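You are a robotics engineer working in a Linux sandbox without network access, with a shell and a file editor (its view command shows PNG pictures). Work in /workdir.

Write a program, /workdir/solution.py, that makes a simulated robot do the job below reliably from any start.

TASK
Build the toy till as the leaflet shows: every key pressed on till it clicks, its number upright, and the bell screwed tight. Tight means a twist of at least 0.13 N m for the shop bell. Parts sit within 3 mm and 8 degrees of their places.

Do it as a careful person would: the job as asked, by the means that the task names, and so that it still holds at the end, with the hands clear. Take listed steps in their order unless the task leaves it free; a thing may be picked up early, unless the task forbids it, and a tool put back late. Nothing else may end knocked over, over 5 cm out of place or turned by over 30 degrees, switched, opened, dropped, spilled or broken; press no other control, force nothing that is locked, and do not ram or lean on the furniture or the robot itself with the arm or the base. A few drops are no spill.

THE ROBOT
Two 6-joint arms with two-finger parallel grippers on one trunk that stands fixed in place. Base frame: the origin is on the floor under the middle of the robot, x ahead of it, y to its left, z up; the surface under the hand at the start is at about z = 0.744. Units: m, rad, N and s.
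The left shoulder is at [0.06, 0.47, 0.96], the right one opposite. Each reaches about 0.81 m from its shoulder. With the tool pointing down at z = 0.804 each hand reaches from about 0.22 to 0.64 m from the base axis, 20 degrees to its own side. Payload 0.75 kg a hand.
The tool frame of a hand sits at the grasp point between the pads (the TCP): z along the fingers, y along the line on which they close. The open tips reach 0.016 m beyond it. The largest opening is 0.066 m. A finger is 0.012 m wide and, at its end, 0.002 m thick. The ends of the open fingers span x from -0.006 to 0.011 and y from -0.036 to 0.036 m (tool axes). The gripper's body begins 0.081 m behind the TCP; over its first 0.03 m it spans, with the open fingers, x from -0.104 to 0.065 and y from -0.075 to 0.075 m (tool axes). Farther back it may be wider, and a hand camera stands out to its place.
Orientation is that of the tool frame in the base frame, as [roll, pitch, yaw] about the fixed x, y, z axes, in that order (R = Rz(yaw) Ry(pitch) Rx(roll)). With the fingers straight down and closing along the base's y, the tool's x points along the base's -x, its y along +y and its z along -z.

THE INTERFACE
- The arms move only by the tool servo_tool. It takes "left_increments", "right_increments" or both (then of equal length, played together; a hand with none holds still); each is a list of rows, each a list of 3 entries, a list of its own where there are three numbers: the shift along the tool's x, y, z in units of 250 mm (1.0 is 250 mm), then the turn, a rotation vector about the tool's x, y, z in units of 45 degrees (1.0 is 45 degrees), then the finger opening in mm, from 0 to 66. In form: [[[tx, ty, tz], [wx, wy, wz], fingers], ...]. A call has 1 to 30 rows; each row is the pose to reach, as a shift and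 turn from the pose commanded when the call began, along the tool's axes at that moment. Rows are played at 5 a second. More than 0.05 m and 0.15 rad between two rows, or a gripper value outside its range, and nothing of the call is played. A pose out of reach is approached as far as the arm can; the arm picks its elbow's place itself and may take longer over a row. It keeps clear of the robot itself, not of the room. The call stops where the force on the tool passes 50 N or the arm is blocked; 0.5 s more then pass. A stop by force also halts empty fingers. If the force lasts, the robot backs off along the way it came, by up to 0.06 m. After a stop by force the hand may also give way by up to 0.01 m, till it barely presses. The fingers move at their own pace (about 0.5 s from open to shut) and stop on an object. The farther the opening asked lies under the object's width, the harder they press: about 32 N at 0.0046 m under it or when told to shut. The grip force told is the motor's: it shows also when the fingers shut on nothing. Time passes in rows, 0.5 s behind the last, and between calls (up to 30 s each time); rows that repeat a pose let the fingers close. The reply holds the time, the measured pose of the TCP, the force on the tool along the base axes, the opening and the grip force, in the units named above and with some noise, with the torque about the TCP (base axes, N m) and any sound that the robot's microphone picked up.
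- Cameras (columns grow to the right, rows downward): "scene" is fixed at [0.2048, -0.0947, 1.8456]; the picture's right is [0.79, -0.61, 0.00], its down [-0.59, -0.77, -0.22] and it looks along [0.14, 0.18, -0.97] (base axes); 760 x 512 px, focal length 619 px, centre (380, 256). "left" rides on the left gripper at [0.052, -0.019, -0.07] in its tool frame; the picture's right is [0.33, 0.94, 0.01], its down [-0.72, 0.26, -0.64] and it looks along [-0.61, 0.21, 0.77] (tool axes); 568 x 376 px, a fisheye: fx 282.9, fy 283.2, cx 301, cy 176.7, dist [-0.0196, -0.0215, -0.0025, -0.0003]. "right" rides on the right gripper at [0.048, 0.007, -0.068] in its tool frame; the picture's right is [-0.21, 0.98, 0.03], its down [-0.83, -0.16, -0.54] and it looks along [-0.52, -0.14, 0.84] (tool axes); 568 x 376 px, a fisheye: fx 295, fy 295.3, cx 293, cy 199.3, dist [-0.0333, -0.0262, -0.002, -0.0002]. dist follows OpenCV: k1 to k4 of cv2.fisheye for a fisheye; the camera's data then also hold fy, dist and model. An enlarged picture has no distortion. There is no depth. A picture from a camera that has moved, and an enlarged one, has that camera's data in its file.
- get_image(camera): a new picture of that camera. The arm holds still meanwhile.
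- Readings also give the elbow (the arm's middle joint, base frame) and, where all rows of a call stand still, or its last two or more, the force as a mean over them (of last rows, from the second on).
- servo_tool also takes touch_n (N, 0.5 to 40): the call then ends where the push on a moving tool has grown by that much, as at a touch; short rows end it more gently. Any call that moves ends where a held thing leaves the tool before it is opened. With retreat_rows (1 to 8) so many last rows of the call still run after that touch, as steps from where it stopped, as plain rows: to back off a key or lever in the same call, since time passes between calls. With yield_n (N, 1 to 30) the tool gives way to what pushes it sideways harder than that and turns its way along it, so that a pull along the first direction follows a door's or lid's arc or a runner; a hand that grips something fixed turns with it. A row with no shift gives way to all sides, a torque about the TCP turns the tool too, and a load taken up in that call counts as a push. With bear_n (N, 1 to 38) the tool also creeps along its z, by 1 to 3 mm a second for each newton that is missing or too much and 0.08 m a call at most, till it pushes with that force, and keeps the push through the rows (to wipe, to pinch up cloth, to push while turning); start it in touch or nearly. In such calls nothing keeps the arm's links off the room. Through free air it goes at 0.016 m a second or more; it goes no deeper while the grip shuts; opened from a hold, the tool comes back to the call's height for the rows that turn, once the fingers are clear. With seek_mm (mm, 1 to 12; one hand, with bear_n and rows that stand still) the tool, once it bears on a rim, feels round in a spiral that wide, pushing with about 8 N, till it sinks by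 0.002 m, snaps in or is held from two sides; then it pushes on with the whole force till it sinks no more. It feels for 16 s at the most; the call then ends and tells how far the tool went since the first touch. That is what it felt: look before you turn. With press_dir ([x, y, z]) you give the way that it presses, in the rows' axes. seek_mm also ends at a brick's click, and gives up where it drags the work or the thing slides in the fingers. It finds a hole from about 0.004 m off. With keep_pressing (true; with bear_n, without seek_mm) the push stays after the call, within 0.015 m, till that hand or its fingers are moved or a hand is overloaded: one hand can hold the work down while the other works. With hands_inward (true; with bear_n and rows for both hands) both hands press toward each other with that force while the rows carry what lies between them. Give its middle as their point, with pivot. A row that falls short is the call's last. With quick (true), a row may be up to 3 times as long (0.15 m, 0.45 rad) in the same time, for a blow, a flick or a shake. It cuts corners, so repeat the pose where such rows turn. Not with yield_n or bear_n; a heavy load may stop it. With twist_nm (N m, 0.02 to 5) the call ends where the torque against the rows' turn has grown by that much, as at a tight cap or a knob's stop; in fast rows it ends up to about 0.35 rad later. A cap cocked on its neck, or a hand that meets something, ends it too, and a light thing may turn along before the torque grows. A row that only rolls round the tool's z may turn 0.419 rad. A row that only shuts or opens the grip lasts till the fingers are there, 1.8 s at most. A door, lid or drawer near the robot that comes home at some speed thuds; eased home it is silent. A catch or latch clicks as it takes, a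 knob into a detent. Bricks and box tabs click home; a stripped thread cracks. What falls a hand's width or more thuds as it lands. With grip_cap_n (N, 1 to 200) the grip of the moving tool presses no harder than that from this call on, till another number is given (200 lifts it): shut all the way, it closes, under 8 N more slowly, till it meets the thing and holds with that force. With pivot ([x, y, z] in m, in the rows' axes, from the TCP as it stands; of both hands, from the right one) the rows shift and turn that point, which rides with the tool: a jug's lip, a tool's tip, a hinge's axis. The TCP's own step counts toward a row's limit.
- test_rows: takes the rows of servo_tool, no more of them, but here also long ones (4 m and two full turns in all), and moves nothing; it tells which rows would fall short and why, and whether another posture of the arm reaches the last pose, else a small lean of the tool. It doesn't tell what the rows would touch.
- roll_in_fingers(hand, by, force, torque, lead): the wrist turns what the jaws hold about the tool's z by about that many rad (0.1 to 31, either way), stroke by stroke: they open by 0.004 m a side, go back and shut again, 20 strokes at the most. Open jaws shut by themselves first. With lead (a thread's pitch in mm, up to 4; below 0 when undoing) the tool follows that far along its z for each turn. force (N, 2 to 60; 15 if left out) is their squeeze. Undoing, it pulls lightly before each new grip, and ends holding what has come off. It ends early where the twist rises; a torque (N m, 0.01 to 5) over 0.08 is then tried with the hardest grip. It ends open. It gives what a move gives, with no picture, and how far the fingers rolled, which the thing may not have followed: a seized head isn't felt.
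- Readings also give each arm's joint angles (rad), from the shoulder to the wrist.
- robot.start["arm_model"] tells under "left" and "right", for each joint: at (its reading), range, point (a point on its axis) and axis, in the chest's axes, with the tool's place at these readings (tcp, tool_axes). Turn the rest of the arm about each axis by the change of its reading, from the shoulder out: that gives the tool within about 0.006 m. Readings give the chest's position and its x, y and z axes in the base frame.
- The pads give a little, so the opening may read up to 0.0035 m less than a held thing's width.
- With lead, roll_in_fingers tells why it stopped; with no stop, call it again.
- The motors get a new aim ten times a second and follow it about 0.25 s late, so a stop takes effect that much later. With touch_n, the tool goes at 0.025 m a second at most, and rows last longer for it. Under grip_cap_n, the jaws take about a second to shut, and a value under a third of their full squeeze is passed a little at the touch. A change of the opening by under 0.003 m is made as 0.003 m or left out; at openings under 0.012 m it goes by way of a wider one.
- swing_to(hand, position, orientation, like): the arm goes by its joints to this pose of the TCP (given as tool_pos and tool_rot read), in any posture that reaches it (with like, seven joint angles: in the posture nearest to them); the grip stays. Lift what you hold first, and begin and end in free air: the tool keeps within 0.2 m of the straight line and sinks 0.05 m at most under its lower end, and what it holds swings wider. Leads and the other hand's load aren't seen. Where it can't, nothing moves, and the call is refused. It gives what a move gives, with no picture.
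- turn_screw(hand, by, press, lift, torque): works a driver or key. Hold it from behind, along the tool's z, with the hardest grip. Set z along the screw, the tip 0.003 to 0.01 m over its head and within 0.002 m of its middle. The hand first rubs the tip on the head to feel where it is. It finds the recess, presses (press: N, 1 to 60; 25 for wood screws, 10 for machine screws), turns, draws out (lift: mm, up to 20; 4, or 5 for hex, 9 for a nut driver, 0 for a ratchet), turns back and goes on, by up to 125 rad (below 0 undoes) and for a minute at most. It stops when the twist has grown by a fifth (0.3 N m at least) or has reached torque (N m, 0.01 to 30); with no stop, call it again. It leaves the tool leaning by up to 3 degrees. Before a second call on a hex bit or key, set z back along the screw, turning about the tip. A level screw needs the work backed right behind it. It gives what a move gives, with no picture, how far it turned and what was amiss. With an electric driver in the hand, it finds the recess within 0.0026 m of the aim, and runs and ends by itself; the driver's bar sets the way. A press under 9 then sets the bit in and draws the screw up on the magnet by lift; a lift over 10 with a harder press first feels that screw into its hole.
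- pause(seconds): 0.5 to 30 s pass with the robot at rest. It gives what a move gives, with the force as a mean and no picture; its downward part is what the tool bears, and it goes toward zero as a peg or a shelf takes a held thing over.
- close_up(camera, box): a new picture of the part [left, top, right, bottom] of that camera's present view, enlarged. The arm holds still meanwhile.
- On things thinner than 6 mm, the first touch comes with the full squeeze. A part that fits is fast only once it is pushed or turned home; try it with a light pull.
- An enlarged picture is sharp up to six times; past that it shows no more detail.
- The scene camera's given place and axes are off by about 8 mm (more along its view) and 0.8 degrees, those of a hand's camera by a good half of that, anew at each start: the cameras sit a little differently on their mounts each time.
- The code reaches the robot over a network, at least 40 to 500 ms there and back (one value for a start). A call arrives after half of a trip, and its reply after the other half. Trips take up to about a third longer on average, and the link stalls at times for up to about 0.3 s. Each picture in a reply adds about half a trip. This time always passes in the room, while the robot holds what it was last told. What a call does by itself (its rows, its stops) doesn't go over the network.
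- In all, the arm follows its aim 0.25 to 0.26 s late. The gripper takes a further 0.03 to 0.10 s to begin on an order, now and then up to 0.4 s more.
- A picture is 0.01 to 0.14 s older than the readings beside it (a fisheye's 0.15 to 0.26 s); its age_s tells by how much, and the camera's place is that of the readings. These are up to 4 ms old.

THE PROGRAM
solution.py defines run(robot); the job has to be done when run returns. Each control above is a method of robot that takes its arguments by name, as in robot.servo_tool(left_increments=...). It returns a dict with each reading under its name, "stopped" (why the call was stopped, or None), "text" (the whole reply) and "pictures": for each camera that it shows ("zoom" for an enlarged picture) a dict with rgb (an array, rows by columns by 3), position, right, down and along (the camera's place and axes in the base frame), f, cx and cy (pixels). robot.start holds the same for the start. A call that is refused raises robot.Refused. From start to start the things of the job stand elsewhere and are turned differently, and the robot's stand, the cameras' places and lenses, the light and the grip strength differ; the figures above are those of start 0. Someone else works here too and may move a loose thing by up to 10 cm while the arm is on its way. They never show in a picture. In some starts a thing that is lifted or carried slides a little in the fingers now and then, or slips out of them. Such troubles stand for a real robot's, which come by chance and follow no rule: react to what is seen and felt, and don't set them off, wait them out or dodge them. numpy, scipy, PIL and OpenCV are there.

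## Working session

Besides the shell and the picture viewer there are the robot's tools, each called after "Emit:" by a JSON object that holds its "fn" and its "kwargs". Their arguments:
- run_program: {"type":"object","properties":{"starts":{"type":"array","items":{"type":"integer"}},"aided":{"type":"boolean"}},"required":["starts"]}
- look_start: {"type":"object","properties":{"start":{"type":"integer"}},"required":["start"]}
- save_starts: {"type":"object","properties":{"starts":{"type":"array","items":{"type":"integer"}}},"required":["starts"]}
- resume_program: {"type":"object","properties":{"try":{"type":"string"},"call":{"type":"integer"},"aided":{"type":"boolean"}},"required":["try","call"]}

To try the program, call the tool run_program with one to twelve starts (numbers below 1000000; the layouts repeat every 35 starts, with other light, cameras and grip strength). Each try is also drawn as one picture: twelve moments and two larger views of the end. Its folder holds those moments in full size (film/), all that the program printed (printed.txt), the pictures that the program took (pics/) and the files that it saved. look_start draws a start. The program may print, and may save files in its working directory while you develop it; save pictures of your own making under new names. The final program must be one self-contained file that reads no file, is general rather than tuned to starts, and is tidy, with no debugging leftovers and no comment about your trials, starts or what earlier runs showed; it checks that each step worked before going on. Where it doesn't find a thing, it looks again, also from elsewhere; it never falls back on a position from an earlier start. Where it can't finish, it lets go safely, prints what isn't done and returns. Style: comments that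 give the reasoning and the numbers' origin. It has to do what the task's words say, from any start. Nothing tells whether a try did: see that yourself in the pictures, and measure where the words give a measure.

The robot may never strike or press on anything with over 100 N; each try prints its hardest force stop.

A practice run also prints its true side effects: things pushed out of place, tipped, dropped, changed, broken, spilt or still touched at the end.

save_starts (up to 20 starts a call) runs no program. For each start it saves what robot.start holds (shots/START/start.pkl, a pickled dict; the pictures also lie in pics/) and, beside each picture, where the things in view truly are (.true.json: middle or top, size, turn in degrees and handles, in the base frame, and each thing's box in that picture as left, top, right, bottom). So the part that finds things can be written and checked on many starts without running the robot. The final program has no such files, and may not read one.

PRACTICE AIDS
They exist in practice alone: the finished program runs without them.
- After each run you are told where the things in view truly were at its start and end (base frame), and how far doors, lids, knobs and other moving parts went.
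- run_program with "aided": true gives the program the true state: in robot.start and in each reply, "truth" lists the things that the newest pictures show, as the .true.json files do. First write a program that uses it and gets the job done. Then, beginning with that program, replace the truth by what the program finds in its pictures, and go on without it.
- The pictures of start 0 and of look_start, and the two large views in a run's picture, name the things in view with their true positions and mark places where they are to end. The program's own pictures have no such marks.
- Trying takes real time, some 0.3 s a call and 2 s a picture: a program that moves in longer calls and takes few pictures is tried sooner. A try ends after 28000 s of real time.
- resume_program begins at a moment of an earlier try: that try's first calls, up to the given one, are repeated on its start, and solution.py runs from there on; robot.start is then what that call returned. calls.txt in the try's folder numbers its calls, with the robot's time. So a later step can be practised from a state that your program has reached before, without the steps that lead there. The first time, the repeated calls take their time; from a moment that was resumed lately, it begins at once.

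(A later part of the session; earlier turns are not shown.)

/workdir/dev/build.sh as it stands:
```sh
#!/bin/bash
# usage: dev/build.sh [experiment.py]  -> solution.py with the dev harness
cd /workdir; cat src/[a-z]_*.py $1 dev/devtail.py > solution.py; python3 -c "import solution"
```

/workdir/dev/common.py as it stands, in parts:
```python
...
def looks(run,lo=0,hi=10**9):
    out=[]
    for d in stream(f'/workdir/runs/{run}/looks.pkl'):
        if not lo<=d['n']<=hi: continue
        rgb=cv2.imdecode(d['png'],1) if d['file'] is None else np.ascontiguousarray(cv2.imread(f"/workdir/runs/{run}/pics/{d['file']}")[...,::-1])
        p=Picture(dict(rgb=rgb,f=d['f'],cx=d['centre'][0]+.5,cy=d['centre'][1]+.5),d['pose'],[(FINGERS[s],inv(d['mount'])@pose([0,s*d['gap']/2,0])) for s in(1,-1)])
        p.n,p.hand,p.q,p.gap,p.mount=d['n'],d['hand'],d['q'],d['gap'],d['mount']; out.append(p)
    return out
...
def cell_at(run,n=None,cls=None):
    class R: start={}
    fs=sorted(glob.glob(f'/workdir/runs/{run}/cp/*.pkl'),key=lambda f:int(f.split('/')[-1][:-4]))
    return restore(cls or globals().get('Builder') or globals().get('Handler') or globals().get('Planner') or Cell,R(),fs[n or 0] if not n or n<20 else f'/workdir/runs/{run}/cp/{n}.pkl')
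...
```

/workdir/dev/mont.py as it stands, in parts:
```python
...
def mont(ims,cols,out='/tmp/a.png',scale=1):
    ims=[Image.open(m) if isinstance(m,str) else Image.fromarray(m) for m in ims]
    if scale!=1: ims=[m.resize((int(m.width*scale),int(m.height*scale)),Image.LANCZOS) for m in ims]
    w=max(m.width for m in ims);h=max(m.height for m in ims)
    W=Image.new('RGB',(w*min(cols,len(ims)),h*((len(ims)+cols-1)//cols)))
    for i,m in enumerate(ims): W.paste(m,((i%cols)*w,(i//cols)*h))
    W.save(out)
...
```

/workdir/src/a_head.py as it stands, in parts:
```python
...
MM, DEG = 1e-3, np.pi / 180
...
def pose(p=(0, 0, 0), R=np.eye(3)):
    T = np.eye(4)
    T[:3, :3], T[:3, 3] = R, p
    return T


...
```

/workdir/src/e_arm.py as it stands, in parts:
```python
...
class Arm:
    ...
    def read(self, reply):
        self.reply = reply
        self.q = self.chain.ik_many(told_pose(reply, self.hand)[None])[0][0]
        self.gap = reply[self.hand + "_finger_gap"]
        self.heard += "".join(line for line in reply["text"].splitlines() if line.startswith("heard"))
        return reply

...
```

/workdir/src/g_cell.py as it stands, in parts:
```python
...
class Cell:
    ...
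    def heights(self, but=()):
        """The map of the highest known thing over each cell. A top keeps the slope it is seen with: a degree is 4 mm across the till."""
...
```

View /tmp/a.png

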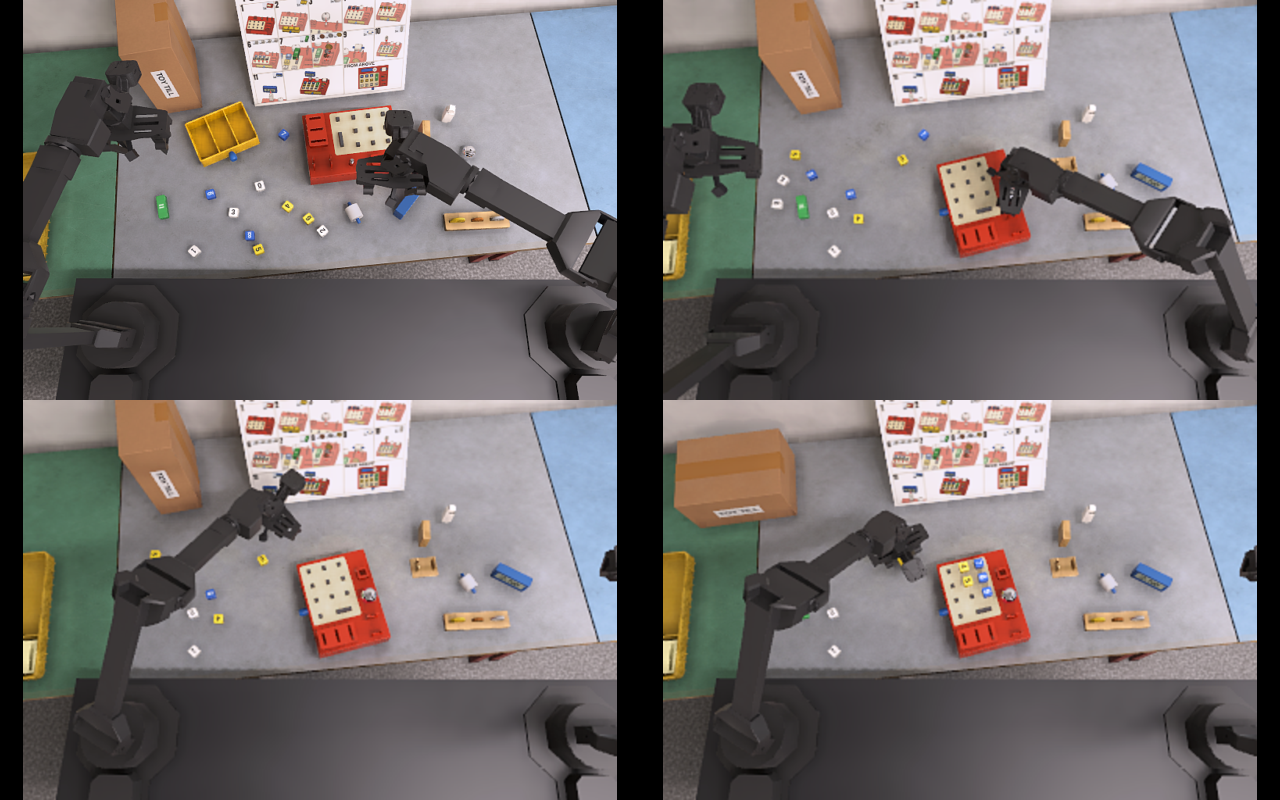

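```bash
cd /workdir && cp solution.py old/final_050.py && cat src/h_plan.py && grep -n "GRIPPER_POINTS\|CAMERA_POINTS\|FINGER_POINTS" -B1 -A3 src/b_models.py && cat dev/devtail.py && cat dev/common.py && dev/build.sh
```

```text
# ---------------------------------------------------------------- planning grasps and places

LEEWAY = 5 * MM                                      # between each open finger and the part
REGRASP = 2.5                                        # the cost of setting a part down and taking it anew
DRAWN = 64 * MM                                      # the drawer stands out this far when the hand lets go of it
RUN_UP = 78 * MM                                     # and so much farther, a little askew, when the hand begins to feed it in
THREAD = 5 * MM                                      # the bell stands this high before it is screwed
STOPOVERS = [(0.27, 0)] + [(x, side * y) for side in (1, -1) for x, y in ((0.27, 0.13), (0.38, 0.16), (0.36, 0.32), (0.42, 0.5))]


def askew(tools):
    """Each tool pose turned and leant about its fingertips; the closing fingers then bring the part into line."""
    tips = tools[:, :3, 3] + tools[:, :3, :3] @ FINGERTIP
    for yaw, lean in itertools.product((0, -20 * DEG, 20 * DEG), np.array([0, -3, 3, -12, 12, -22, 22]) * DEG):
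        leant = tools.copy()
        leant[:, :3, :3] = Rz(yaw) @ Rotation.from_rotvec(np.cross(Z, tools[:, :3, 1]) * lean).as_matrix() @ tools[:, :3, :3]
        leant[:, :3, 3] = tips - leant[:, :3, :3] @ FINGERTIP + Z * abs(lean) * 0.015
        yield leant, 15 * yaw ** 2 + 25 * lean ** 2


class Planner(Cell):
    """Chooses hands, grasps and places by their costs. Hands always come and go straight up and down."""

    def __init__(self, robot):
        super().__init__(robot)
        self.site, self.route = None, []             # where the till is built, and its poses on the way there

    def obstacles(self, part, price=np.inf):
        """Maps of heights, each with what it costs to dip into it: known things, their nearness, and the clutter."""
        known = self.heights([part] + self.pieces * (part is self.till))         # no piece is left in the till's way
        clutter = self.clutter.copy()
        if part.pose is not None:                    # right beside a part, the views can't tell how high things are
            stamp(clutter, part.pose[:3, 3] + circle(part.radius + 0.02, 0), self.table)
        return [(cv2.dilate(known, disc(2 * MM)), price), (cv2.dilate(known, disc(6 * MM)), 0.4), (clutter, 4.0)]

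    @staticmethod
    def crowding(arm, tools, openings, obstacles):
        """The cost of what the hand would touch, or nearly, at each of these poses."""
        cost = np.zeros(len(tools))
        for opening in np.unique(openings):
            some, hull = openings == opening, arm.hull(min(opening, OPEN))
            clouds = np.float32(hull @ tools[some, :3, :3].transpose(0, 2, 1) + tools[some, None, :3, 3])
            low, cells = clouds[..., 2] - np.interp(hull[:, 2], [-0.03, 0.01], [4 * MM, -MM]), cells_of(clouds)
            cost[some] = sum(np.where(np.any(low < heights[cells], 1), price, 0) for heights, price in obstacles)
        return cost

    def holds(self, arm, part, poses, obstacles, seating=False, grasps=None, loosely=False):
        """The cost of each grasp, and the tool's pose for it, with the part at each of these poses (all the same way up)."""
        spare = -MM if grasps else MM if loosely else 6 * MM            # a plan leaves room for the part to sit a little otherwise
        grasps, widths = grasps or (part.grasps, part.widths)
        local = (part.twins[:, None] @ grasps).reshape(-1, 4, 4)
        up = poses[0, 2, :3] @ local[:, :3, :3]
        tilt = np.arccos(np.clip(-up[:, 2], -1, 1))
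        # The bell is turned by the wrist, so there the tool must be upright. Elsewhere a tilt only makes aiming harder.
        usable = np.flatnonzero((tilt < (3 if seating and part.name == "bell" else 55) * DEG) & (np.abs(up[:, 1]) < 0.3))
        if seating and part.name == "drawer":        # the camera must face the till without leaning on it, and see it between wide fingers
            usable = usable[(local[usable, 1, 0] < -0.5) & (local[usable, 1, 2] > -0.3) & (widths[usable % len(grasps)] == widths.max())]
        if part.name in SLOTS and (seating or part.pose is None or abs(part.pose[2, 1]) < 0.5):      # only a flat coin goes by its rim
            usable = usable[widths[usable % len(grasps)] == widths.min()]
        which = usable % len(grasps)
        bias = (tilt[usable] / ((24 if seating else 45) * DEG)) ** 2 + 20 * up[usable, 1] ** 2
        if seating:                                  # the camera sees more of the till when it looks inward
            on_till = part.place @ local[usable]
            bias += 0.4 + 3 * np.sum(on_till[:, :2, 0] * on_till[:, :2, 3], 1)
        plain = (poses[:, None] @ local[usable]).reshape(-1, 4, 4)
        slot = (np.arange(len(poses))[:, None] * len(grasps) + which).ravel()
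        openings = np.tile(widths[which], len(poses)) + LEEWAY * (1 if seating else 4 if loosely else 2)
        best, best_tools = np.full(len(poses) * len(grasps), np.inf), np.zeros((len(poses) * len(grasps), 4, 4))
        for tools, extra in askew(plain) if loosely and len(plain) else [(plain, 0)]:
            cost = arm.strain(tools, spare) * (1 + seating) + np.tile(bias, len(poses)) + extra
            ok = np.flatnonzero(np.isfinite(cost))
            cost[ok] += self.crowding(arm, tools[ok], openings[ok], obstacles)
            cost += sum(2.0 * (tools[:, :3, 0] @ T[:3, 0] > 0.85) * (norm((tools - T)[:, :2, 3]) < 0.05) for T in part.tried)
            if arm.part is part:                     # a hand that is nearly there had better not turn to a twin pose
                cost += (norm((tools - arm.tool)[:, :3, 3]) < 0.06) * (1 - tools[:, :3, 0] @ arm.tool[:3, 0])
            better = np.flatnonzero(cost < best[slot])
            better = better[np.argsort(-cost[better])]
            best[slot[better]], best_tools[slot[better]] = cost[better], tools[better]
        return best.reshape(len(poses), -1), best_tools.reshape(len(poses), -1, 4, 4)

    def stations(self, part):
        """A part's first and last pose, in the till's frame, as the hand seats it. The drawer and the bell have a way to go from there."""
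        ways = {"drawer": [-Y * (DRAWN + RUN_UP), -Y * DRAWN], "bell": [Z * THREAD]}.get(part.name, [0])
        return np.array([shifted(part.place, way * self.scale) for way in ways])

    def seat_of(self, part):
        return self.till.pose @ self.stations(part)[-1]

    def footprint(self, site, margin=0.0, part=None):
        """The corners of the table that a part must leave to the till; till the drawer is in, with room for that and a finger in front."""
        drawer = self.parts["drawer"]
        front = -100 if drawer.on or part is drawer else -225
        return apply(site, ring(220 * self.scale + 2 * margin / MM, (82 - front) * self.scale + 2 * margin / MM, 0, 0,
                                0, (82 + front) / 2 * self.scale) * MM)

    def swept(self):
        """Points round the ground that the till passes over on the way to its site, with 1 cm to spare."""
        return np.vstack([apply(T, self.till.points * 1.1) for T in self.route])

    def room_for(self, part):
        """The map of how far it is to the nearest thing, to the table's edge, and to the ground that the till needs."""
        free = stamp(np.uint8(self.floor & (self.heights([part]) < self.table + MM)), self.swept(), 0)
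        return cv2.distanceTransform(stamp(free, self.footprint(self.site, 0, part), 0), cv2.DIST_L2, 5) * CELL

    def lying(self, part, R):
        """Poses on free table, in twelve yaws, of the part turned by R: where it is, and on the roomiest spot near each handy point."""
        room, edges = self.room_for(part), edge_points(part.solids[:4])
        places = CORNER + np.argwhere(room[::4, ::4] > 0) * 4 * CELL
        spare = room[cells_of(places)] - norm((part.points @ R.T)[:, :2]).max()
        merit = np.minimum(spare, 0.045) + 2 * np.minimum(spare, 0.015)
        spots = [places[np.argmax(merit - 0.3 * norm(places - near))] for near in STOPOVERS]
        spots += [] if part.pose is None else [part.pose[:2, 3]]
        poses = [pose([*spot, self.table - (part.points @ R[2]).min()], Rz(yaw) @ R)
                 for spot in np.unique(spots, axis=0) for yaw in np.arange(12) * 30 * DEG]
        return np.array([T for T in poses if room[cells_of(apply(T, edges))].min() > 0.014])

    def stopovers(self, part, obstacles):
        """Poses on free table, upright and, for a part that isn't, on its sides too; and each arm's holds on them."""
        ways = [] if part.name in SLOTS else [np.eye(3)]
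        if abs(part.pose[2, 1]) > 0.5 if part.name in SLOTS else part.pose[2, 2] < 0.9:
            ways += [(rest @ S)[:3, :3] for rest, _ in part.rests[1:] for S in part.lookalikes]
        ways = [ways[k] for k in np.unique(np.round([R[2] for R in ways], 3) + 0.0, axis=0, return_index=True)[1]]
        groups = [poses for poses in (self.lying(part, R) for R in ways) if len(poses)]
        costs = [np.vstack([np.zeros((0, len(part.grasps)))] + [self.holds(arm, part, poses, obstacles)[0] for poses in groups])
                 for arm in self.arms.values()]
        return [T for poses in groups for T in poses], np.array(costs)

    def picks(self, part, obstacles):
        """For each arm and grasp, the cost of taking the part from where it lies, and the tool's pose."""
        for loosely in (False, True):
            costs, tools = zip(*[self.holds(arm, part, part.pose[None], obstacles, loosely=loosely) for arm in self.arms.values()])
            if np.isfinite(costs).any():
                break
        return np.vstack(costs), np.vstack(tools)

    def movable(self, part):
        """Whether a part can be got out of the way. A coin is better left in its rack."""
        return part.pose is not None and part.name not in SLOTS and np.isfinite(self.picks(part, self.obstacles(part))[0]).any()

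    def plan(self, part, park=False):
        """The first leg of the part's cheapest way to its seat: arm, grip's width, tool's pose, and the stopover if any."""
        arms, obstacles = list(self.arms.values()), self.obstacles(part)
        seats = (self.site if park else self.till.pose) @ self.stations(part)
        onward = direct = np.array([self.holds(arm, part, seats, [] if park else obstacles, True)[0].max(0) for arm in arms])
        if park:
            onward, direct = onward.clip(0, 20), np.full_like(onward, np.inf)
        (pick, tools), stopover = self.picks(part, obstacles), None
        if np.min(pick + direct) > pick.min() + onward.min() + REGRASP:
            poses, costs = self.stopovers(part, obstacles)
            for _ in range(4 * bool(poses)):         # each round allows one more stopover on the way
                via = costs + np.min(costs + onward[:, None], (0, 2))[:, None] + REGRASP
                onward = np.minimum(direct, via.min(1))
                k, grasp = np.unravel_index(np.argmin(pick + onward), pick.shape)
                stopover = poses[via[k, :, grasp].argmin()] if onward[k, grasp] < direct[k, grasp] else None
                if park:
                    break
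        total = pick + (direct if stopover is None else onward)
        k, grasp = np.unravel_index(total.argmin(), pick.shape)
        note("plan", part.name, arms[k].hand, pick[k, grasp], total.min(), tools[k, grasp], stopover)
        if np.isinf(total.min()):
            raise Trouble(f"no hand can take the {part} from where it lies")
        return arms[k], part.widths[grasp], tools[k, grasp], stopover

    def sites(self):
        """Places for building the till, best first: on free table, and with every seat in reach of an upright hand."""
        poses = np.array([pose([x, y, self.table], Rz(yaw)) for x in np.arange(0.30, 0.53, 0.02)
                          for y in np.arange(-0.2, 0.21, 0.02) for yaw in np.arange(24) * 15 * DEG])
        shoulders = np.array([arm.chain.shoulder[:2] for arm in self.arms.values()])[:, None]
        low, high = (f(self.footprint(np.eye(4), 0.012), 0) for f in (np.min, np.max))
        ground = np.array(list(itertools.product(*np.linspace(low[:2], high[:2], 20).T, [0], [1])))
        cells = cells_of(ground @ poses.transpose(0, 2, 1))
        # The till itself must stand on the table; the drawer in front of it had better be over the table too.
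        blocked = np.maximum(self.heights([self.till, *self.pieces]), self.clutter) > self.table + MM
        cost = np.sum(2.0 * blocked[cells] + ~self.floor[cells] * np.where(ground[:, 1] > -0.09, 1, 0.05), 1)
        for part in self.pieces:
            hand_at = part.place[:, 3] - [0, 0.17 * (part.name == "drawer"), 0, 0]
            # An upright tool reaches 0.59 m from the shoulder, a tilted one 0.7 m.
            costs = (np.maximum(norm((poses @ hand_at)[:, :2] - shoulders) - 0.54, 0) / 0.07) ** 2
            costs += (np.maximum(0.27 - (poses @ hand_at)[:, 0], 0) / 0.03) ** 2              # near the robot's own plate
            if part.name in ("bell", "drawer"):
                costs *= 30 if part.name == "bell" else 3
            if part.pose is not None:
                away = norm(part.pose[:2, 3] - shoulders)
                costs += (away > max(0.66, away.min())) * (30 if part.name in SLOTS else 2 * REGRASP)
                at = np.einsum("nji,nj->ni", poses[:, :2, :2], part.pose[:2, 3] - poses[:, :2, 3])
                in_the_way = norm(at - at.clip(low[:2], high[:2])) < part.radius
                cost += in_the_way * (100 if not self.movable(part) else 0.8 if part.name in STEMS else 1.6)
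            cost += costs.min(0)
        cost += 0.3 * np.abs(wrap(np.arctan2(poses[:, 1, 0], poses[:, 0, 0]) - yaw_of(self.till.pose)))
        best = np.argsort(cost)[:600]
        poses, cost = poses[best], cost[best]
        for part in (self.parts[name] for name in ("drawer", *SLOTS)):          # there is nowhere to stand these for the other hand
            seats = [self.holds(arm, part, poses @ self.stations(part)[0], [], part.name == "drawer")[0].min(1) for arm in self.arms.values()]
            cost += np.min(seats + self.picks(part, [])[0].min(1)[:, None], 0).clip(0, 30)
        note("site", poses[cost.argmin()], cost.min())
        best = np.argsort(cost)[:150]
        return poses[best], cost[best]
97-           Solid(None, ring(16, 46, -94, 0, -96), ring(80, 46, -118, 0, -76), ring(50, 46, -140, 0, -62))]
98:FINGER_POINTS = np.vstack([FINGERS[1][0].points, edge_points(FINGERS[1][:1], 6 * MM), edge_points(FINGERS[1][1:], 14 * MM)])
99:GRIPPER_POINTS, CAMERA_POINTS = edge_points(GRIPPER, 20 * MM), edge_points([block(None, 30, 30, -26, 8, 6, 4)], 12 * MM)

# ======== development harness (never part of the final program)
import pickle as _pk, time as _tm, os as _os, traceback as _tb
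_ST={'n':0,'t':0,'fits':0}
def _fmt(v):
    if isinstance(v,np.ndarray) and v.shape==(4,4): return '<%.1f %.1f %.1f y%.1f t%.1f>'%(*(v[:3,3]*1e3),yaw_of(v)/DEG if v[2,2]>-0.5 else np.arctan2(v[1,0],v[0,0])/DEG,np.arccos(np.clip(v[2,2],-1,1))/DEG)
    if isinstance(v,(np.ndarray,list,tuple)): return '['+' '.join(_fmt(x) for x in v)+']'
    if isinstance(v,(float,np.floating)): return '%.3g'%v if abs(v)>=10 else '%.2g'%round(v,2)
    return str(v)
def note(*a):
    with open('notes.txt','a') as f: print('#%d %.0fs'%(_ST['n'],_ST['t']),*[_fmt(v) for v in a],file=f)
class _Rec:
    def __init__(s,r): s._r=r; s.start=r.start; s.Refused=r.Refused
    def __getattr__(s,name):
        def call(**k):
            r=getattr(s._r,name)(**k); _ST['n']+=1; _ST['t']=r.get('t',_ST['t'])
            with open('calls.pkl','ab') as f: _pk.dump((_ST['n'],name,k,{a:b for a,b in r.items() if a!='pictures'}),f)
            extra=[l for l in r['text'].split('\n') if not l.startswith(('t:','left_','right_','chest','left joints','right joints','stops so far'))]
            if name not in('close_up','get_image','test_rows') and (extra or r['stopped']): note('  REPLY',name,extra)
            return r
        return call
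_look=Arm.look
def _look2(self,points):
    pic=_look(self,points); pic.n=_ST['n']
    d={k:v for k,v in pic.__dict__.items() if k in('pose','f','centre','n')}
    d.update(hand=self.hand,q=self.q,gap=self.gap,mount=self.chain.mount,file=max((f for f in _os.listdir('pics') if f.endswith('zoom.png')),key=lambda f:int(f.split('_')[0])) if _os.path.isdir('pics') and any(f.endswith('zoom.png') for f in _os.listdir('pics')) else None)
    if d['file'] is None: d['png']=cv2.imencode('.png',pic.rgb)[1]
    with open('looks.pkl','ab') as f: _pk.dump(d,f)
    return pic
Arm.look=_look2
_fit=fit_shape; _outline=outline
def outline(*a):
    r=_outline(*a); _ST['outline']=r[0]; return r
def fit_shape(pic,solids,*a,**k):
    fit=_fit(pic,solids,*a,**k)
    if fit.share and hasattr(pic,'n'):
        pts=_ST['outline']
        with open('fits.pkl','ab') as f: _pk.dump((pic.n,len(solids),fit.share,fit.T,pic.pixels(apply(fit.T,pts)).astype(np.float16),np.ones(len(pts),bool)),f)
    return fit
def _state(cell):
    return dict(cell={k:v for k,v in cell.__dict__.items() if k not in('robot','arms','parts')},start=_ST['start'],
        arms={h:({k:(v.name if k=='part' and v else v) for k,v in a.__dict__.items() if k not in('robot','chain','reply','other')},a.chain.__dict__) for h,a in cell.arms.items()},
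        parts={n:{**{k:getattr(p,k) for k in('pose','score','clicked','done')},'on':p.on and p.on.name} for n,p in cell.parts.items()})
def checkpoint(cell,tag):
    import zlib
    _os.makedirs('cp',exist_ok=True); open('cp/%d.pkl'%_ST['n'],'wb').write(zlib.compress(_pk.dumps(_state(cell)),1)); note('CHECKPOINT',tag)
def restore(cls,robot,path):
    import zlib
    d=_pk.loads(zlib.decompress(open(path,'rb').read())); st=d['start']; now=robot.start; robot.start=_ST['start']=st
    for p in st['pictures'].values(): p['rgb']=np.zeros(p['shape'],np.uint8)
    c=cls(robot); c.__dict__.update(d['cell']); c.parts=kit(c.scale); _ST['n']=int(path.split('/')[-1][:-4])
    for n,v in d['parts'].items(): c.parts[n].__dict__.update(v); c.parts[n].on=c.parts.get(v.get('on'))
    for h,(a,ch) in d['arms'].items():
        c.arms[h].__dict__.update(a); c.arms[h].chain.__dict__.update(ch); c.arms[h].part=c.parts.get(a['part'])
        if a['habit'].shape[1]==2: c.arms[h].habit=np.pad(a['habit'],((0,0),(0,1))); c.arms[h].doubt=np.pad(a['doubt'],((0,0),(0,1),(0,1)))
    for p in st['pictures'].values(): del p['rgb']
    if 'left_tool_pos' in now:
        for a in c.arms.values(): a.read(now)
    return c
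_run=run
def run(robot):
    t0=_tm.time(); c0=_tm.process_time()
    _ST['start']={**robot.start,'pictures':{c:{**{k:v for k,v in p.items() if k!='rgb'},'shape':p['rgb'].shape} for c,p in robot.start['pictures'].items()}}
    try: _run(_Rec(robot))
    except Exception: note(_tb.format_exc()); print('EXC',_tb.format_exc()[-100:])
    import resource; print('real %.0f s, cpu %.0f s, %d MB'%(_tm.time()-t0,_tm.process_time()-c0,resource.getrusage(0).ru_maxrss/1024))
import sys,time,glob; sys.path.insert(0,'/workdir/dev')
from ld import *
for f in sorted(glob.glob('/workdir/src/[a-y]_*.py'))+['/workdir/dev/ba.py']: exec(compile(open(f).read(),f,'exec'))
np.set_printoptions(precision=1,suppress=True,linewidth=200)
def fing(ch,gap): return [(FINGERS[s],inv(ch.mount)@pose([0,s*gap/2,0])) for s in(1,-1)]
def calpic(p,CH):
    h=p['cam']; c=CH[h]; q=c.ik_many(toolT(p['last'],h)[None])[0][0]
    pic=Picture(p,c.fk(q+c.offsets)@c.mount); pic.others=fing(c,p['last'][h+'_finger_gap']); return pic
exec(open('/workdir/dev/ortho.py').read())
def note(*a): pass
def stream(path):
    out=[]
    with open(path,'rb') as f:
        while True:
            try: out.append(pickle.load(f))
            except EOFError: return out
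def looks(run,lo=0,hi=10**9):
    out=[]
    for d in stream(f'/workdir/runs/{run}/looks.pkl'):
        if not lo<=d['n']<=hi: continue
        rgb=cv2.imdecode(d['png'],1) if d['file'] is None else np.ascontiguousarray(cv2.imread(f"/workdir/runs/{run}/pics/{d['file']}")[...,::-1])
        p=Picture(dict(rgb=rgb,f=d['f'],cx=d['centre'][0]+.5,cy=d['centre'][1]+.5),d['pose'],[(FINGERS[s],inv(d['mount'])@pose([0,s*d['gap']/2,0])) for s in(1,-1)])
        p.n,p.hand,p.q,p.gap,p.mount=d['n'],d['hand'],d['q'],d['gap'],d['mount']; out.append(p)
    return out
def start_of(run):
    st,d=pickle.load(open(sorted(glob.glob(f'/workdir/runs/{run}/cp/*.pkl'),key=lambda f:int(f.split('/')[-1][:-4]))[0],'rb'))
    for p in st['pictures'].values(): p['rgb']=np.zeros(p['shape'],np.uint8)
    return st,d[1]
import json
NAMES={'till body':'till','cash insert':'drawer','display post':'post','price display':'display','paper roll':'roll','gold play coin':'gold','silver play coin':'silver','brown play coin':'brown',**{f'number {w} key':str(i) for i,w in enumerate('zero one two three four five six seven eight nine'.split())}}
def truth(s,till):
    T={NAMES[t['name']]:pose([*t['centre'][:2],t['foot_top_z'][0]],Rz(t['yaw']*DEG)) for t in json.load(open(glob.glob(f'/workdir/shots/{s}/pics/*scene.true.json')[0]))['things']}
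    return {k:till@inv(T['till'])@v for k,v in T.items()}
class D(dict): __getattr__=dict.get
def adjust(make,par,O,free=None,its=9,reach=.008):
    """O: [pic,guess,scale,others,prior]"""
    for it in range(its):
        sl=(1.0 if it<its/3 else 0.5 if it<its*2/3 else 0.25)*MM; F=[]
        for pic,g,s,oth,pr in O:
            f=fit_shape(pic,[x.resized(s) for x in make(D(par))],g,pr,reach,oth,sl); f.guess,f.prior=g,pr; F.append(f)
        par,sd,r=bundle(lambda p:make(D(p)),par,free or list(par),[(o[0],f,o[2]) for o,f in zip(O,F) if f.share>.4],sig=0.7,slack=sl)
    print(round(r,2),' '.join(f'{k}={par[k]:.2f}({sd[k]:.2f})' for k in sd),np.round([f.share*100 for f in F]).astype(int))
    return par,F
_t=open('/workdir/dev/devtail.py').read(); _pk=pickle; _ST={}
exec(_t[_t.index('def _fmt'):_t.index('def note')]+_t[_t.index('def restore'):_t.index('_run=run')])
def cell_at(run,n=None,cls=None):
    class R: start={}
    fs=sorted(glob.glob(f'/workdir/runs/{run}/cp/*.pkl'),key=lambda f:int(f.split('/')[-1][:-4]))
    return restore(cls or globals().get('Builder') or globals().get('Handler') or globals().get('Planner') or Cell,R(),fs[n or 0] if not n or n<20 else f'/workdir/runs/{run}/cp/{n}.pkl')
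def mapimg(c):
    im=np.zeros(GRID+(3,),np.uint8); im[c.floor]=(90,90,90); im[c.clutter>c.table+MM]=(150,100,40)
    h=c.heights(); im[h>c.table+MM]=(60,120,220)
    if getattr(c,'site',None) is not None: cv2.polylines(im,[cv2.convexHull(np.int32(np.stack(cells_of(c.footprint(c.site))[::-1],-1)))],True,(255,255,0))
    im=np.ascontiguousarray(im[::-1,::-1])
    for p in c.parts.values():
        if p.pose is not None: i,j=cells_of(p.pose[:3,3]); cv2.putText(im,p.name[:3],(int(GRID[1]-j-3),int(GRID[0]-i+3)),0,0.35,(255,255,255))
    return im[60:430,130:770]
```

Emit:
{"fn": "run_program", "kwargs": {"starts": [223]}}

```text
start 223: the program ran to its end; ended at 1820 s after 1032 calls; force stops 1, the hardest at 50 N; side effects: till bench carton was pushed out of place; picture: runs/052_start223/film.png
truly, at the start (base frame, m): till body middle [0.532, -0.012, 0.776], turned 98.0 degrees; cash insert middle [0.557, 0.322, 0.752], turned -65.0 degrees; display post middle [0.619, -0.271, 0.769], turned -12.0 degrees; price display middle [0.38, -0.153, 0.756], turned -38.0 degrees; paper roll middle [0.351, -0.017, 0.751], turned 26.0 degrees; gold play coin middle [0.331, -0.272, 0.756], turned 93.0 degrees; silver play coin middle [0.336, -0.373, 0.754], turned 93.0 degrees; brown play coin middle [0.334, -0.324, 0.752], turned 93.0 degrees; number five key middle [0.259, 0.219, 0.742], turned -158.0 degrees; number seven key middle [0.57, 0.166, 0.742], turned -130.0 degrees; number two key middle [0.306, 0.062, 0.742], turned 40.0 degrees; number nine key middle [0.401, 0.348, 0.742], turned 16.0 degrees; number one key middle [0.254, 0.376, 0.742], turned 138.0 degrees; number zero key middle [0.424, 0.223, 0.742], turned -72.0 degrees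; number eight key middle [0.293, 0.242, 0.742], turned 93.0 degrees; number three key middle [0.353, 0.286, 0.742], turned -94.0 degrees
truly, at the end (base frame, m): till body middle [0.375, 0.01, 0.776], turned -165.0 degrees; cash insert middle [0.366, 0.047, 0.759], turned -165.0 degrees; display post middle [0.441, -0.038, 0.824], turned 15.0 degrees; price display middle [0.441, -0.038, 0.867], turned -165.0 degrees; paper roll middle [0.309, -0.066, 0.809], turned 15.0 degrees; gold play coin middle [0.29, -0.008, 0.806], turned -164.0 degrees; silver play coin middle [0.283, 0.023, 0.804], turned -165.0 degrees; brown play coin middle [0.274, 0.053, 0.802], turned -165.0 degrees; number five key middle [0.418, 0.047, 0.796], turned -165.0 degrees; number seven key middle [0.466, 0.02, 0.796], turned -164.0 degrees; number two key middle [0.408, 0.084, 0.796], turned -165.0 degrees; number nine key middle [0.391, -0.001, 0.796], turned -164.0 degrees; number one key middle [0.445, 0.094, 0.796], turned -164.0 degrees; number zero key middle [0.332, 0.063, 0.796], turned -165.0 degrees; number eight key middle [0.429, 0.009, 0.796], turned -165.0 degrees; number three key middle [0.371, 0.074, 0.796], turned -165.0 degrees
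the left arm was stopped: stopped in row 8 (left hand): the force on the tool passed its limit at 50 N (the readings are from after the stop); the commanded pose is now the measured one
the fingers don't get down beside the drawer
bell: tightened with 0.25 N m
The till is built.
real 1226 s, cpu 69 s, 454 MB
```

```bash
cd /workdir && cat dev/n.sh && grep -n -E "plan|REPLY|TROUBLE|CHECKPOINT|till_move|site" runs/052_start223/notes.txt | cut -c1-210 | head -90
```

```text
#!/bin/bash
# dev/n.sh RUN [lo hi] : with a range all notes, else a digest
for f in /workdir/runs/${1/_/_start}*/notes.txt; do
[ -n "$2" ] && [[ $f != */${1/_/_start}/* ]] && continue
if [ -n "$2" ]; then awk -v a=$2 -v b=$3 '{n=substr($1,2)+0; if(n>=a&&n<=b)print}' $f | grep -v -e judge -e CHECKP | cut -c1-200 | sed 's/ [0-9]*s / /; s/-0 /0 /g'
else echo "== $(basename $(dirname $f))"; python3 /workdir/dev/digest.py $f; fi; done
116:#158 214s CHECKPOINT surveyed
117:#158 214s site <380.0 20.0 732.8 y-165.0 t0.0> 12.6
118:#158 214s till_move 20 right <-12.8 18.5 71.7 y90.0 t150.0> <380.0 20.0 732.8 y-165.0 t0.0> 12
119:#158 214s till_move 7.4 right <-12.8 18.5 71.7 y90.0 t150.0> <380.0 20.0 732.8 y-165.0 t0.0> 12
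120:#158 214s plan 3 left 0.04 3.1 <360.5 284.6 753.4 y176.2 t180.0> <444.0 524.0 740.8 y-120.0 t0.0>
129:#175 252s plan 8 left 0.06 3.8 <303.4 242.3 752.8 y-176.9 t172.5> <460.0 452.0 740.8 y180.0 t0.0>
143:#190 280s plan 0 left 0.03 3.2 <429.8 219.3 753.4 y109.0 t180.0> <380.0 532.0 740.8 y0.0 t0.0>
152:#206 308s plan 5 left 0.1 3.3 <266.5 219.6 753.4 y-158.5 t180.0> <516.0 508.0 740.8 y180.0 t0.0>
161:#222 338s plan 4 left 0.03 3.5 <377.2 147.2 753.4 y143.9 t180.0> <340.0 324.0 740.8 y90.0 t0.0>
170:#237 366s plan 6 left 0.04 3.4 <344.3 96.4 753.4 y128.9 t180.0> <500.0 220.0 740.8 y120.0 t0.0>
179:#253 394s plan 2 left 0.05 3.2 <313.2 61.2 753.4 y129.9 t180.0> <356.0 388.0 740.8 y120.0 t0.0>
188:#268 422s plan roll right 0.2 3.5 <359.7 -13.1 758.5 y-153.8 t180.0> <436.0 -308.0 749.7 y30.0 t0.0>
197:#287 459s plan display right 0.1 3.8 <383.1 -147.2 767.2 y-38.1 t180.0> <452.0 -420.0 754.1 y-120.0 t0.0>
222:#318 518s CHECKPOINT parked
227:#334 559s CHECKPOINT before drawer
228:#334 559s plan drawer left 0.08 0.68 <558.9 378.1 766.2 y-155.1 t180.0> None
229:#337 568s   REPLY servo_tool [stopped in row 8 (left hand): the force on the tool passed its limit at 50 N (the readings are from after the stop); the commanded pose is now the measured one]
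230:#337 568s TROUBLE the left arm was stopped: stopped in row 8 (left hand): the force on the tool passed its limit at 50 N (the readings are from after the stop); the commanded pose is now the measured one 
238:#348 588s plan drawer left 0.08 0.68 <558.6 376.0 766.2 y-154.8 t180.0> None
242:#355 602s TROUBLE the fingers don't get down beside the drawer 
248:#363 619s plan drawer left 2.1 2.7 <566.3 376.1 766.2 y-154.8 t180.0> None
254:#372 634s CHECKPOINT held drawer
298:#435 739s CHECKPOINT before bell
299:#435 739s plan bell right 0.05 0.63 <525.8 -322.9 752.8 y-169.0 t180.0> None
304:#445 761s CHECKPOINT held bell
326:#535 953s   REPLY servo_tool [stopped in row 8 (right hand): the torque grew by the amount asked; the commanded pose is now the measured one]
341:#553 974s CHECKPOINT before 7
342:#553 974s plan 7 left 0.32 1.7 <574.1 165.8 753.8 y140.5 t165.0> None
348:#567 1001s CHECKPOINT held 7
358:#584 1032s   REPLY servo_tool [heard: snap]
362:#590 1038s CHECKPOINT before 8
363:#590 1038s plan 8 left 0.25 1.3 <460.2 451.7 753.8 y90.3 t165.0> None
369:#600 1056s CHECKPOINT held 8
375:#612 1081s   REPLY servo_tool [heard: snap]
379:#618 1087s CHECKPOINT before 9
380:#618 1087s plan 9 left 0.3 1.2 <405.2 349.3 753.7 y-73.9 t172.5> None
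386:#627 1104s CHECKPOINT held 9
391:#638 1126s   REPLY servo_tool [heard: snap]
395:#644 1132s CHECKPOINT before 4
396:#644 1132s plan 4 left 0.19 1.5 <341.2 322.8 753.7 y90.1 t172.5> None
402:#653 1149s CHECKPOINT held 4
408:#664 1170s   REPLY servo_tool [heard: snap]
412:#670 1176s CHECKPOINT before 5
413:#670 1176s plan 5 left 0.06 0.81 <516.7 508.8 753.7 y-179.3 t172.5> None
419:#678 1191s CHECKPOINT held 5
425:#688 1212s   REPLY servo_tool [heard: snap]
429:#694 1218s CHECKPOINT before 6
430:#694 1218s plan 6 left 0.09 0.79 <502.1 216.6 753.4 y120.3 t180.0> None
436:#702 1233s CHECKPOINT held 6
442:#710 1250s   REPLY servo_tool [heard: snap]
446:#716 1257s CHECKPOINT before 1
447:#716 1257s plan 1 left 0.2 0.9 <263.3 369.9 752.8 y138.8 t172.5> None
453:#725 1273s CHECKPOINT held 1
460:#738 1300s   REPLY servo_tool [heard: snap]
464:#744 1306s CHECKPOINT before 2
465:#744 1306s plan 2 left 0.09 0.95 <357.6 385.1 753.4 y120.0 t180.0> None
471:#753 1322s CHECKPOINT held 2
476:#761 1338s   REPLY servo_tool [heard: snap]
480:#767 1345s CHECKPOINT before 3
481:#767 1345s plan 3 left 0.03 0.73 <446.9 522.3 753.4 y150.0 t180.0> None
487:#777 1363s CHECKPOINT held 3
494:#786 1385s   REPLY servo_tool [heard: snap]
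498:#792 1391s CHECKPOINT before 0
499:#792 1391s plan 0 left 0.05 0.67 <383.3 532.0 753.4 y180.0 t180.0> None
505:#801 1408s CHECKPOINT held 0
510:#810 1426s   REPLY servo_tool [heard: snap]
514:#816 1433s CHECKPOINT before total
515:#816 1433s plan total left 0.07 0.86 <374.8 465.2 753.4 y-165.7 t180.0> None
521:#825 1450s CHECKPOINT held total
528:#836 1474s   REPLY servo_tool [heard: snap]
532:#842 1481s CHECKPOINT before brown
533:#842 1481s plan brown right 0.07 1 <339.2 -316.7 769.2 y-87.6 t172.5> None
540:#852 1500s CHECKPOINT held brown
548:#865 1522s CHECKPOINT before silver
549:#865 1522s plan silver right 0.1 0.88 <341.9 -366.4 771.4 y-86.9 t172.4> None
555:#873 1537s CHECKPOINT held silver
563:#886 1560s CHECKPOINT before gold
564:#886 1560s plan gold right 0.05 0.78 <336.3 -269.0 774.1 y-86.9 t179.9> None
570:#897 1579s CHECKPOINT held gold
585:#925 1626s CHECKPOINT before roll
586:#925 1626s plan roll right 0.02 0.75 <438.9 -306.4 758.5 y-150.0 t180.0> None
592:#932 1640s CHECKPOINT held roll
602:#949 1669s CHECKPOINT before post
603:#949 1669s plan post right 0.36 1.2 <625.8 -269.2 781.6 y168.0 t165.0> None
609:#958 1685s CHECKPOINT held post
618:#972 1711s CHECKPOINT before display
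619:#972 1711s plan display right 0.08 1.1 <452.8 -418.6 767.6 y-120.0 t172.5> None
630:#981 1729s CHECKPOINT held display
639:#998 1760s CHECKPOINT built
```

View /workdir/runs/052_start223/film.png

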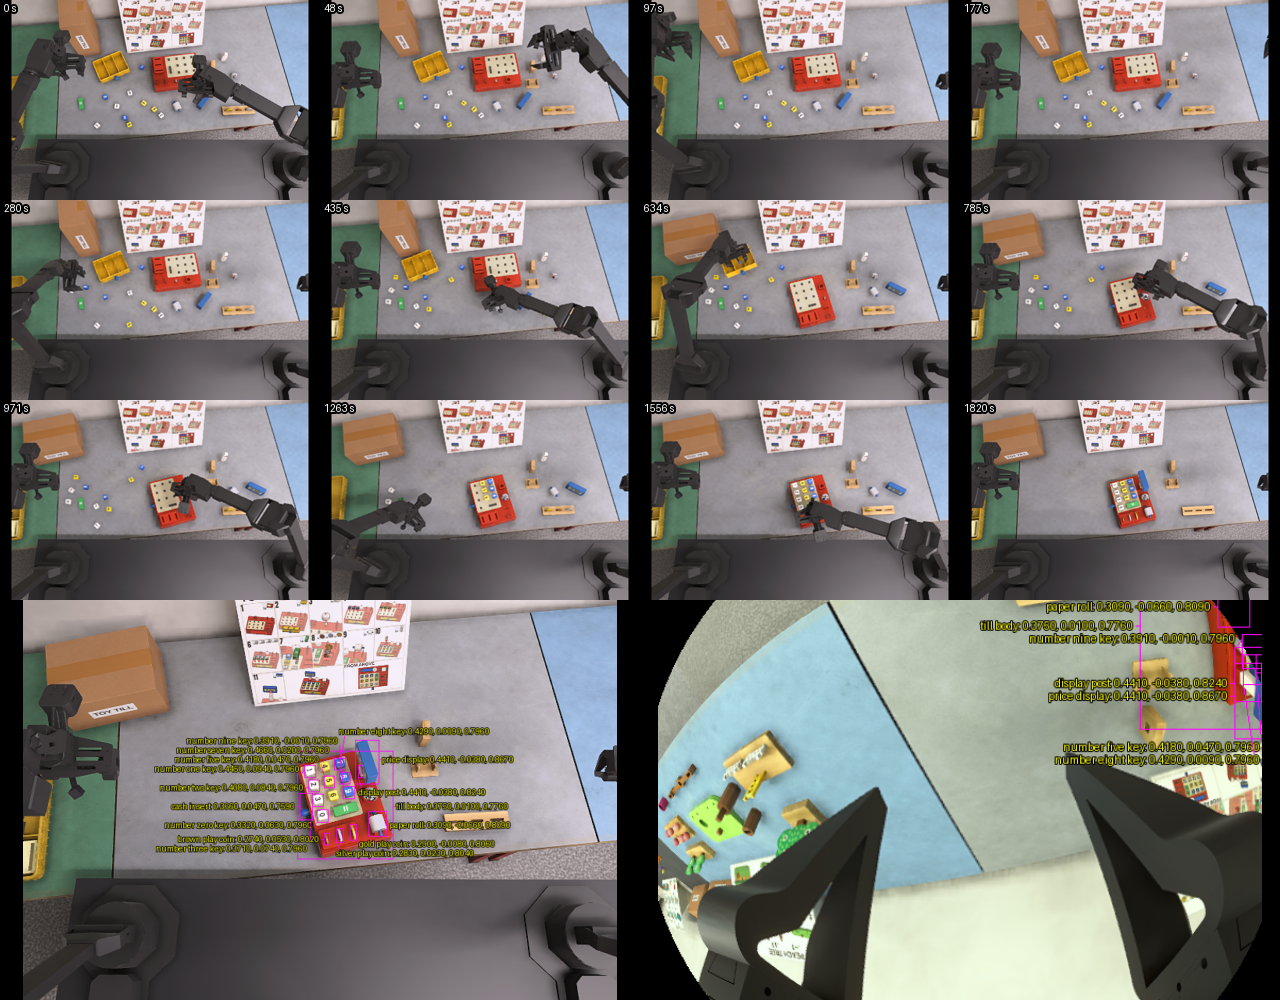

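```bash
cd /workdir && grep -n "^class Overview" -A75 src/f_find.py; sed -n 88,99p src/b_models.py; cat > /tmp/t.py <<'EOF'
exec(open('/workdir/dev/common.py').read())
c=cell_at('052_start223',334)
h=np.clip((c.clutter-c.table)/0.2,0,1); im=cv2.applyColorMap(np.uint8(h*255),cv2.COLORMAP_JET)[...,::-1].copy(); im[h==0]=0; im[c.floor]=(90,90,90); im[c.heights()>c.table+MM]=(220,220,220)
im=np.ascontiguousarray(im[::-1,::-1])[0:450,0:700]
L=[p for p in looks('052_start223',50,110) if p.hand=='left' and p.f<700 and p.pose[1,3]>0.25]
for p in L: print(p.n,p.pose[:3,3]*1e3,p.rgb.shape)
mont([im]+[np.ascontiguousarray(p.rgb[::-1,::-1]) for p in L[1:6]],3,scale=0.7)
EOF
OMP_NUM_THREADS=1 python3 /tmp/t.py
```

```text
50:class Overview:
51-    """A wide picture, shrunk to about 1.2 mm a pixel and sorted into bare table and patches of colour."""
52-
53-    def __init__(self, pic, table):
54-        self.pic, self.table = pic, table
55-        distance = apply(inv(pic.pose), on_level(pic, pic.size / 2, table))[2]
56-        self.step = max(1, round(1.2 * MM * pic.f / distance))
57-        self.per_m = pic.f / distance / self.step
58-        log = pic.blurred(0.7 * self.step)[::self.step, ::self.step]
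59-        self.tints = tints_of(pic, log)
60-        ground = on_level(pic, np.indices(log.shape[:2])[::-1].transpose(1, 2, 0) * self.step, table)
61-        light = log.mean(2)
62-        slope = np.hypot(*np.gradient(light))
63-        self.hidden = self.covered(pic.fingers, 3)
64-        # The table is the smooth grey that hangs together over a hand's breadth at least. The leaflet's
65-        # paper is lighter by 0.2 or more, and the robot's own plate darker by 0.6.
66-        smooth = (self.tints == GREY) & (slope < 0.02) & ~self.hidden
67-        count, labels = cv2.connectedComponents(cv2.erode(smooth.astype(np.uint8), np.ones((3, 3))), connectivity=4)
68-        areas = np.bincount(labels.ravel(), minlength=count)
69-        shades = np.bincount(labels.ravel(), light.ravel(), count) / np.maximum(areas, 1)
70-        central = smooth & (np.abs(ground[..., 0] - 0.45) < 0.19) & (np.abs(ground[..., 1]) < 0.55)
71-        usual = np.median(light[central if central.sum() > 200 else ~self.hidden])
72-        wide = (areas > (0.05 * self.per_m) ** 2) & (shades < usual + 0.15) & (shades > usual - 0.5) & (np.arange(count) > 0)
73-        self.bare = cv2.dilate(wide[labels].astype(np.uint8), np.ones((3, 3))) > 0
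74-        self.plain = self.bare | smooth & (light < usual)          # that, and the table in deep shade
75-        # White parts are grey too, but their tops are lighter than what lies round them.
76-        self.light = light - cv2.medianBlur(np.uint8(np.clip(100 * (light - 3.1), 0, 255)), 61) / 100 > 3.1 + 0.12
77-        self.stuff = ((self.tints == TAN) | (self.tints == GREY) & (light > usual + 0.1)) & ~self.bare & ~self.hidden
78-
79-    def shows(self, mask, points):
80-        """Which of the room's points fall on the mask."""
81-        px = self.pic.pixels(apply(inv(self.pic.pose), points))
82-        index = np.clip(np.rint(px / self.step), 0, np.array(mask.shape[::-1]) - 1).astype(int)
83-        return mask[index[:, 1], index[:, 0]] & self.pic.inside(px)
84-
85-    def covered(self, bodies, margin):
86-        """The pixels that bodies in the camera's frame cover."""
87-        mask = np.zeros(self.tints.shape, np.uint8)
88-        for solids, T in bodies:
89-            for solid in solids:
90-                px = np.clip(self.pic.pixels(apply(T, solid.points)) / self.step, -3e4, 3e4)
91-                cv2.fillConvexPoly(mask, cv2.convexHull(px.round().astype(np.int32)), 1)
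92-        return cv2.dilate(mask, np.ones((2 * margin + 1,) * 2)) > 0
93-
94-    def patches(self, colour, known):
95-        """The patches of a colour that lie on the table and that no known body explains: (pixel, length in m)."""
96-        explained = self.covered(known, 2)
97-        mask = np.isin(self.tints, TINTS[colour]) & ~self.bare & ~self.hidden & ~explained
98-        if colour == "grey":
99-            mask = cv2.morphologyEx(np.uint8(mask & self.light), cv2.MORPH_CLOSE, np.ones((5, 5)))
100-        width = 2
101-        if colour == "chrome":                       # a mirror has any tint and lightness: all that is sure is its size
102-            mask, width = ~self.bare & ~self.hidden & ~explained & (self.tints != TAN), round(0.024 * self.per_m)
103-            mask = cv2.morphologyEx(np.uint8(mask), cv2.MORPH_CLOSE, np.ones((7, 7)))
104-        mask = cv2.morphologyEx(np.uint8(mask), cv2.MORPH_OPEN, cv2.getStructuringElement(cv2.MORPH_ELLIPSE, (width, width)))
105-        for blob in blobs(mask, (5 * MM * self.per_m) ** 2):
106-            middle, sides, _ = cv2.minAreaRect(blob)
107-            around = middle + circle(max(sides) / 2 + 0.025 * self.per_m, 0)[None, :, :2]
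108-            pixel = np.array(middle) * self.step
109-            point = on_level(self.pic, pixel, self.table + 0.015)
110-            if sample(np.float32(self.plain | explained), around).mean() > 0.2 and in_reach(point):
111-                yield pixel, max(sides) * self.step * apply(inv(self.pic.pose), point)[2] / self.pic.f
112-
113-    def unexplained(self, known):
114-        """Pixels, 2 cm apart, on anything at all that has table beside it and that no known body explains."""
115-        pitch = round(0.02 * self.per_m)
116-        other = cv2.blur(np.float32(~self.plain & ~self.hidden & ~self.covered(known, 3)), (pitch, pitch)) > 0.3
117-        beside = cv2.blur(np.float32(self.plain), (3 * pitch, 3 * pitch)) > 0.15
118-        pixels = np.argwhere((other & beside)[::pitch, ::pitch])[:, ::-1] * pitch * self.step
119-        return [pixel for pixel in pixels if in_reach(on_level(self.pic, pixel, self.table + 0.015))]
120-
121-
122-def in_reach(point):
123-    """Within 0.81 m of a shoulder, and ahead of the robot's own plate."""
124-    return point[0] > 0.15 and np.hypot(point[0] - 0.06, abs(point[1]) - 0.47) < 0.81
125-
            Solid("dark", waist, ring(58, 21, -42, 0, 0, 15) * flip, ring(58, 20, -58, 0, 0, 16) * flip,
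                  ring(40, 19, -77, 0, 0, 16.5) * flip, edges=False)]


TILL = till_solids()
SIDES = [block(None, w, d, 0, 44, 0, x, y) for w, d, x, y in ((220, 0.4, 0, -82), (220, 0.4, 0, 82), (0.4, 164, -110, 0), (0.4, 164, 110, 0))]
FINGERS = {side: finger(side) for side in (1, -1)}
FINGERTIP = np.array([3.3, 0, 16.3]) * MM            # midway between the ends of the fingers
GRIPPER = [block(None, 44, 152, -101, -77), block(None, 64, 64, -220, -85, 0, -6),          # rail, motors
           Solid(None, ring(16, 46, -94, 0, -96), ring(80, 46, -118, 0, -76), ring(50, 46, -140, 0, -62))]
FINGER_POINTS = np.vstack([FINGERS[1][0].points, edge_points(FINGERS[1][:1], 6 * MM), edge_points(FINGERS[1][1:], 14 * MM)])
GRIPPER_POINTS, CAMERA_POINTS = edge_points(GRIPPER, 20 * MM), edge_points([block(None, 30, 30, -26, 8, 6, 4)], 12 * MM)
54 [ 269.1  517.  1111.3] (568, 568, 3)
63 [ 446.7  518.7 1107.7] (568, 568, 3)
64 [ 446.7  518.7 1107.7] (568, 568, 3)
66 [ 446.7  518.7 1107.7] (568, 568, 3)
70 [ 523.3  510.6 1086.5] (568, 568, 3)
73 [ 525.4  344.  1088.6] (568, 568, 3)
74 [ 525.4  344.  1088.6] (568, 568, 3)
82 [ 442.   323.3 1110.6] (568, 568, 3)
95 [ 263.4  325.8 1112. ] (568, 568, 3)
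```

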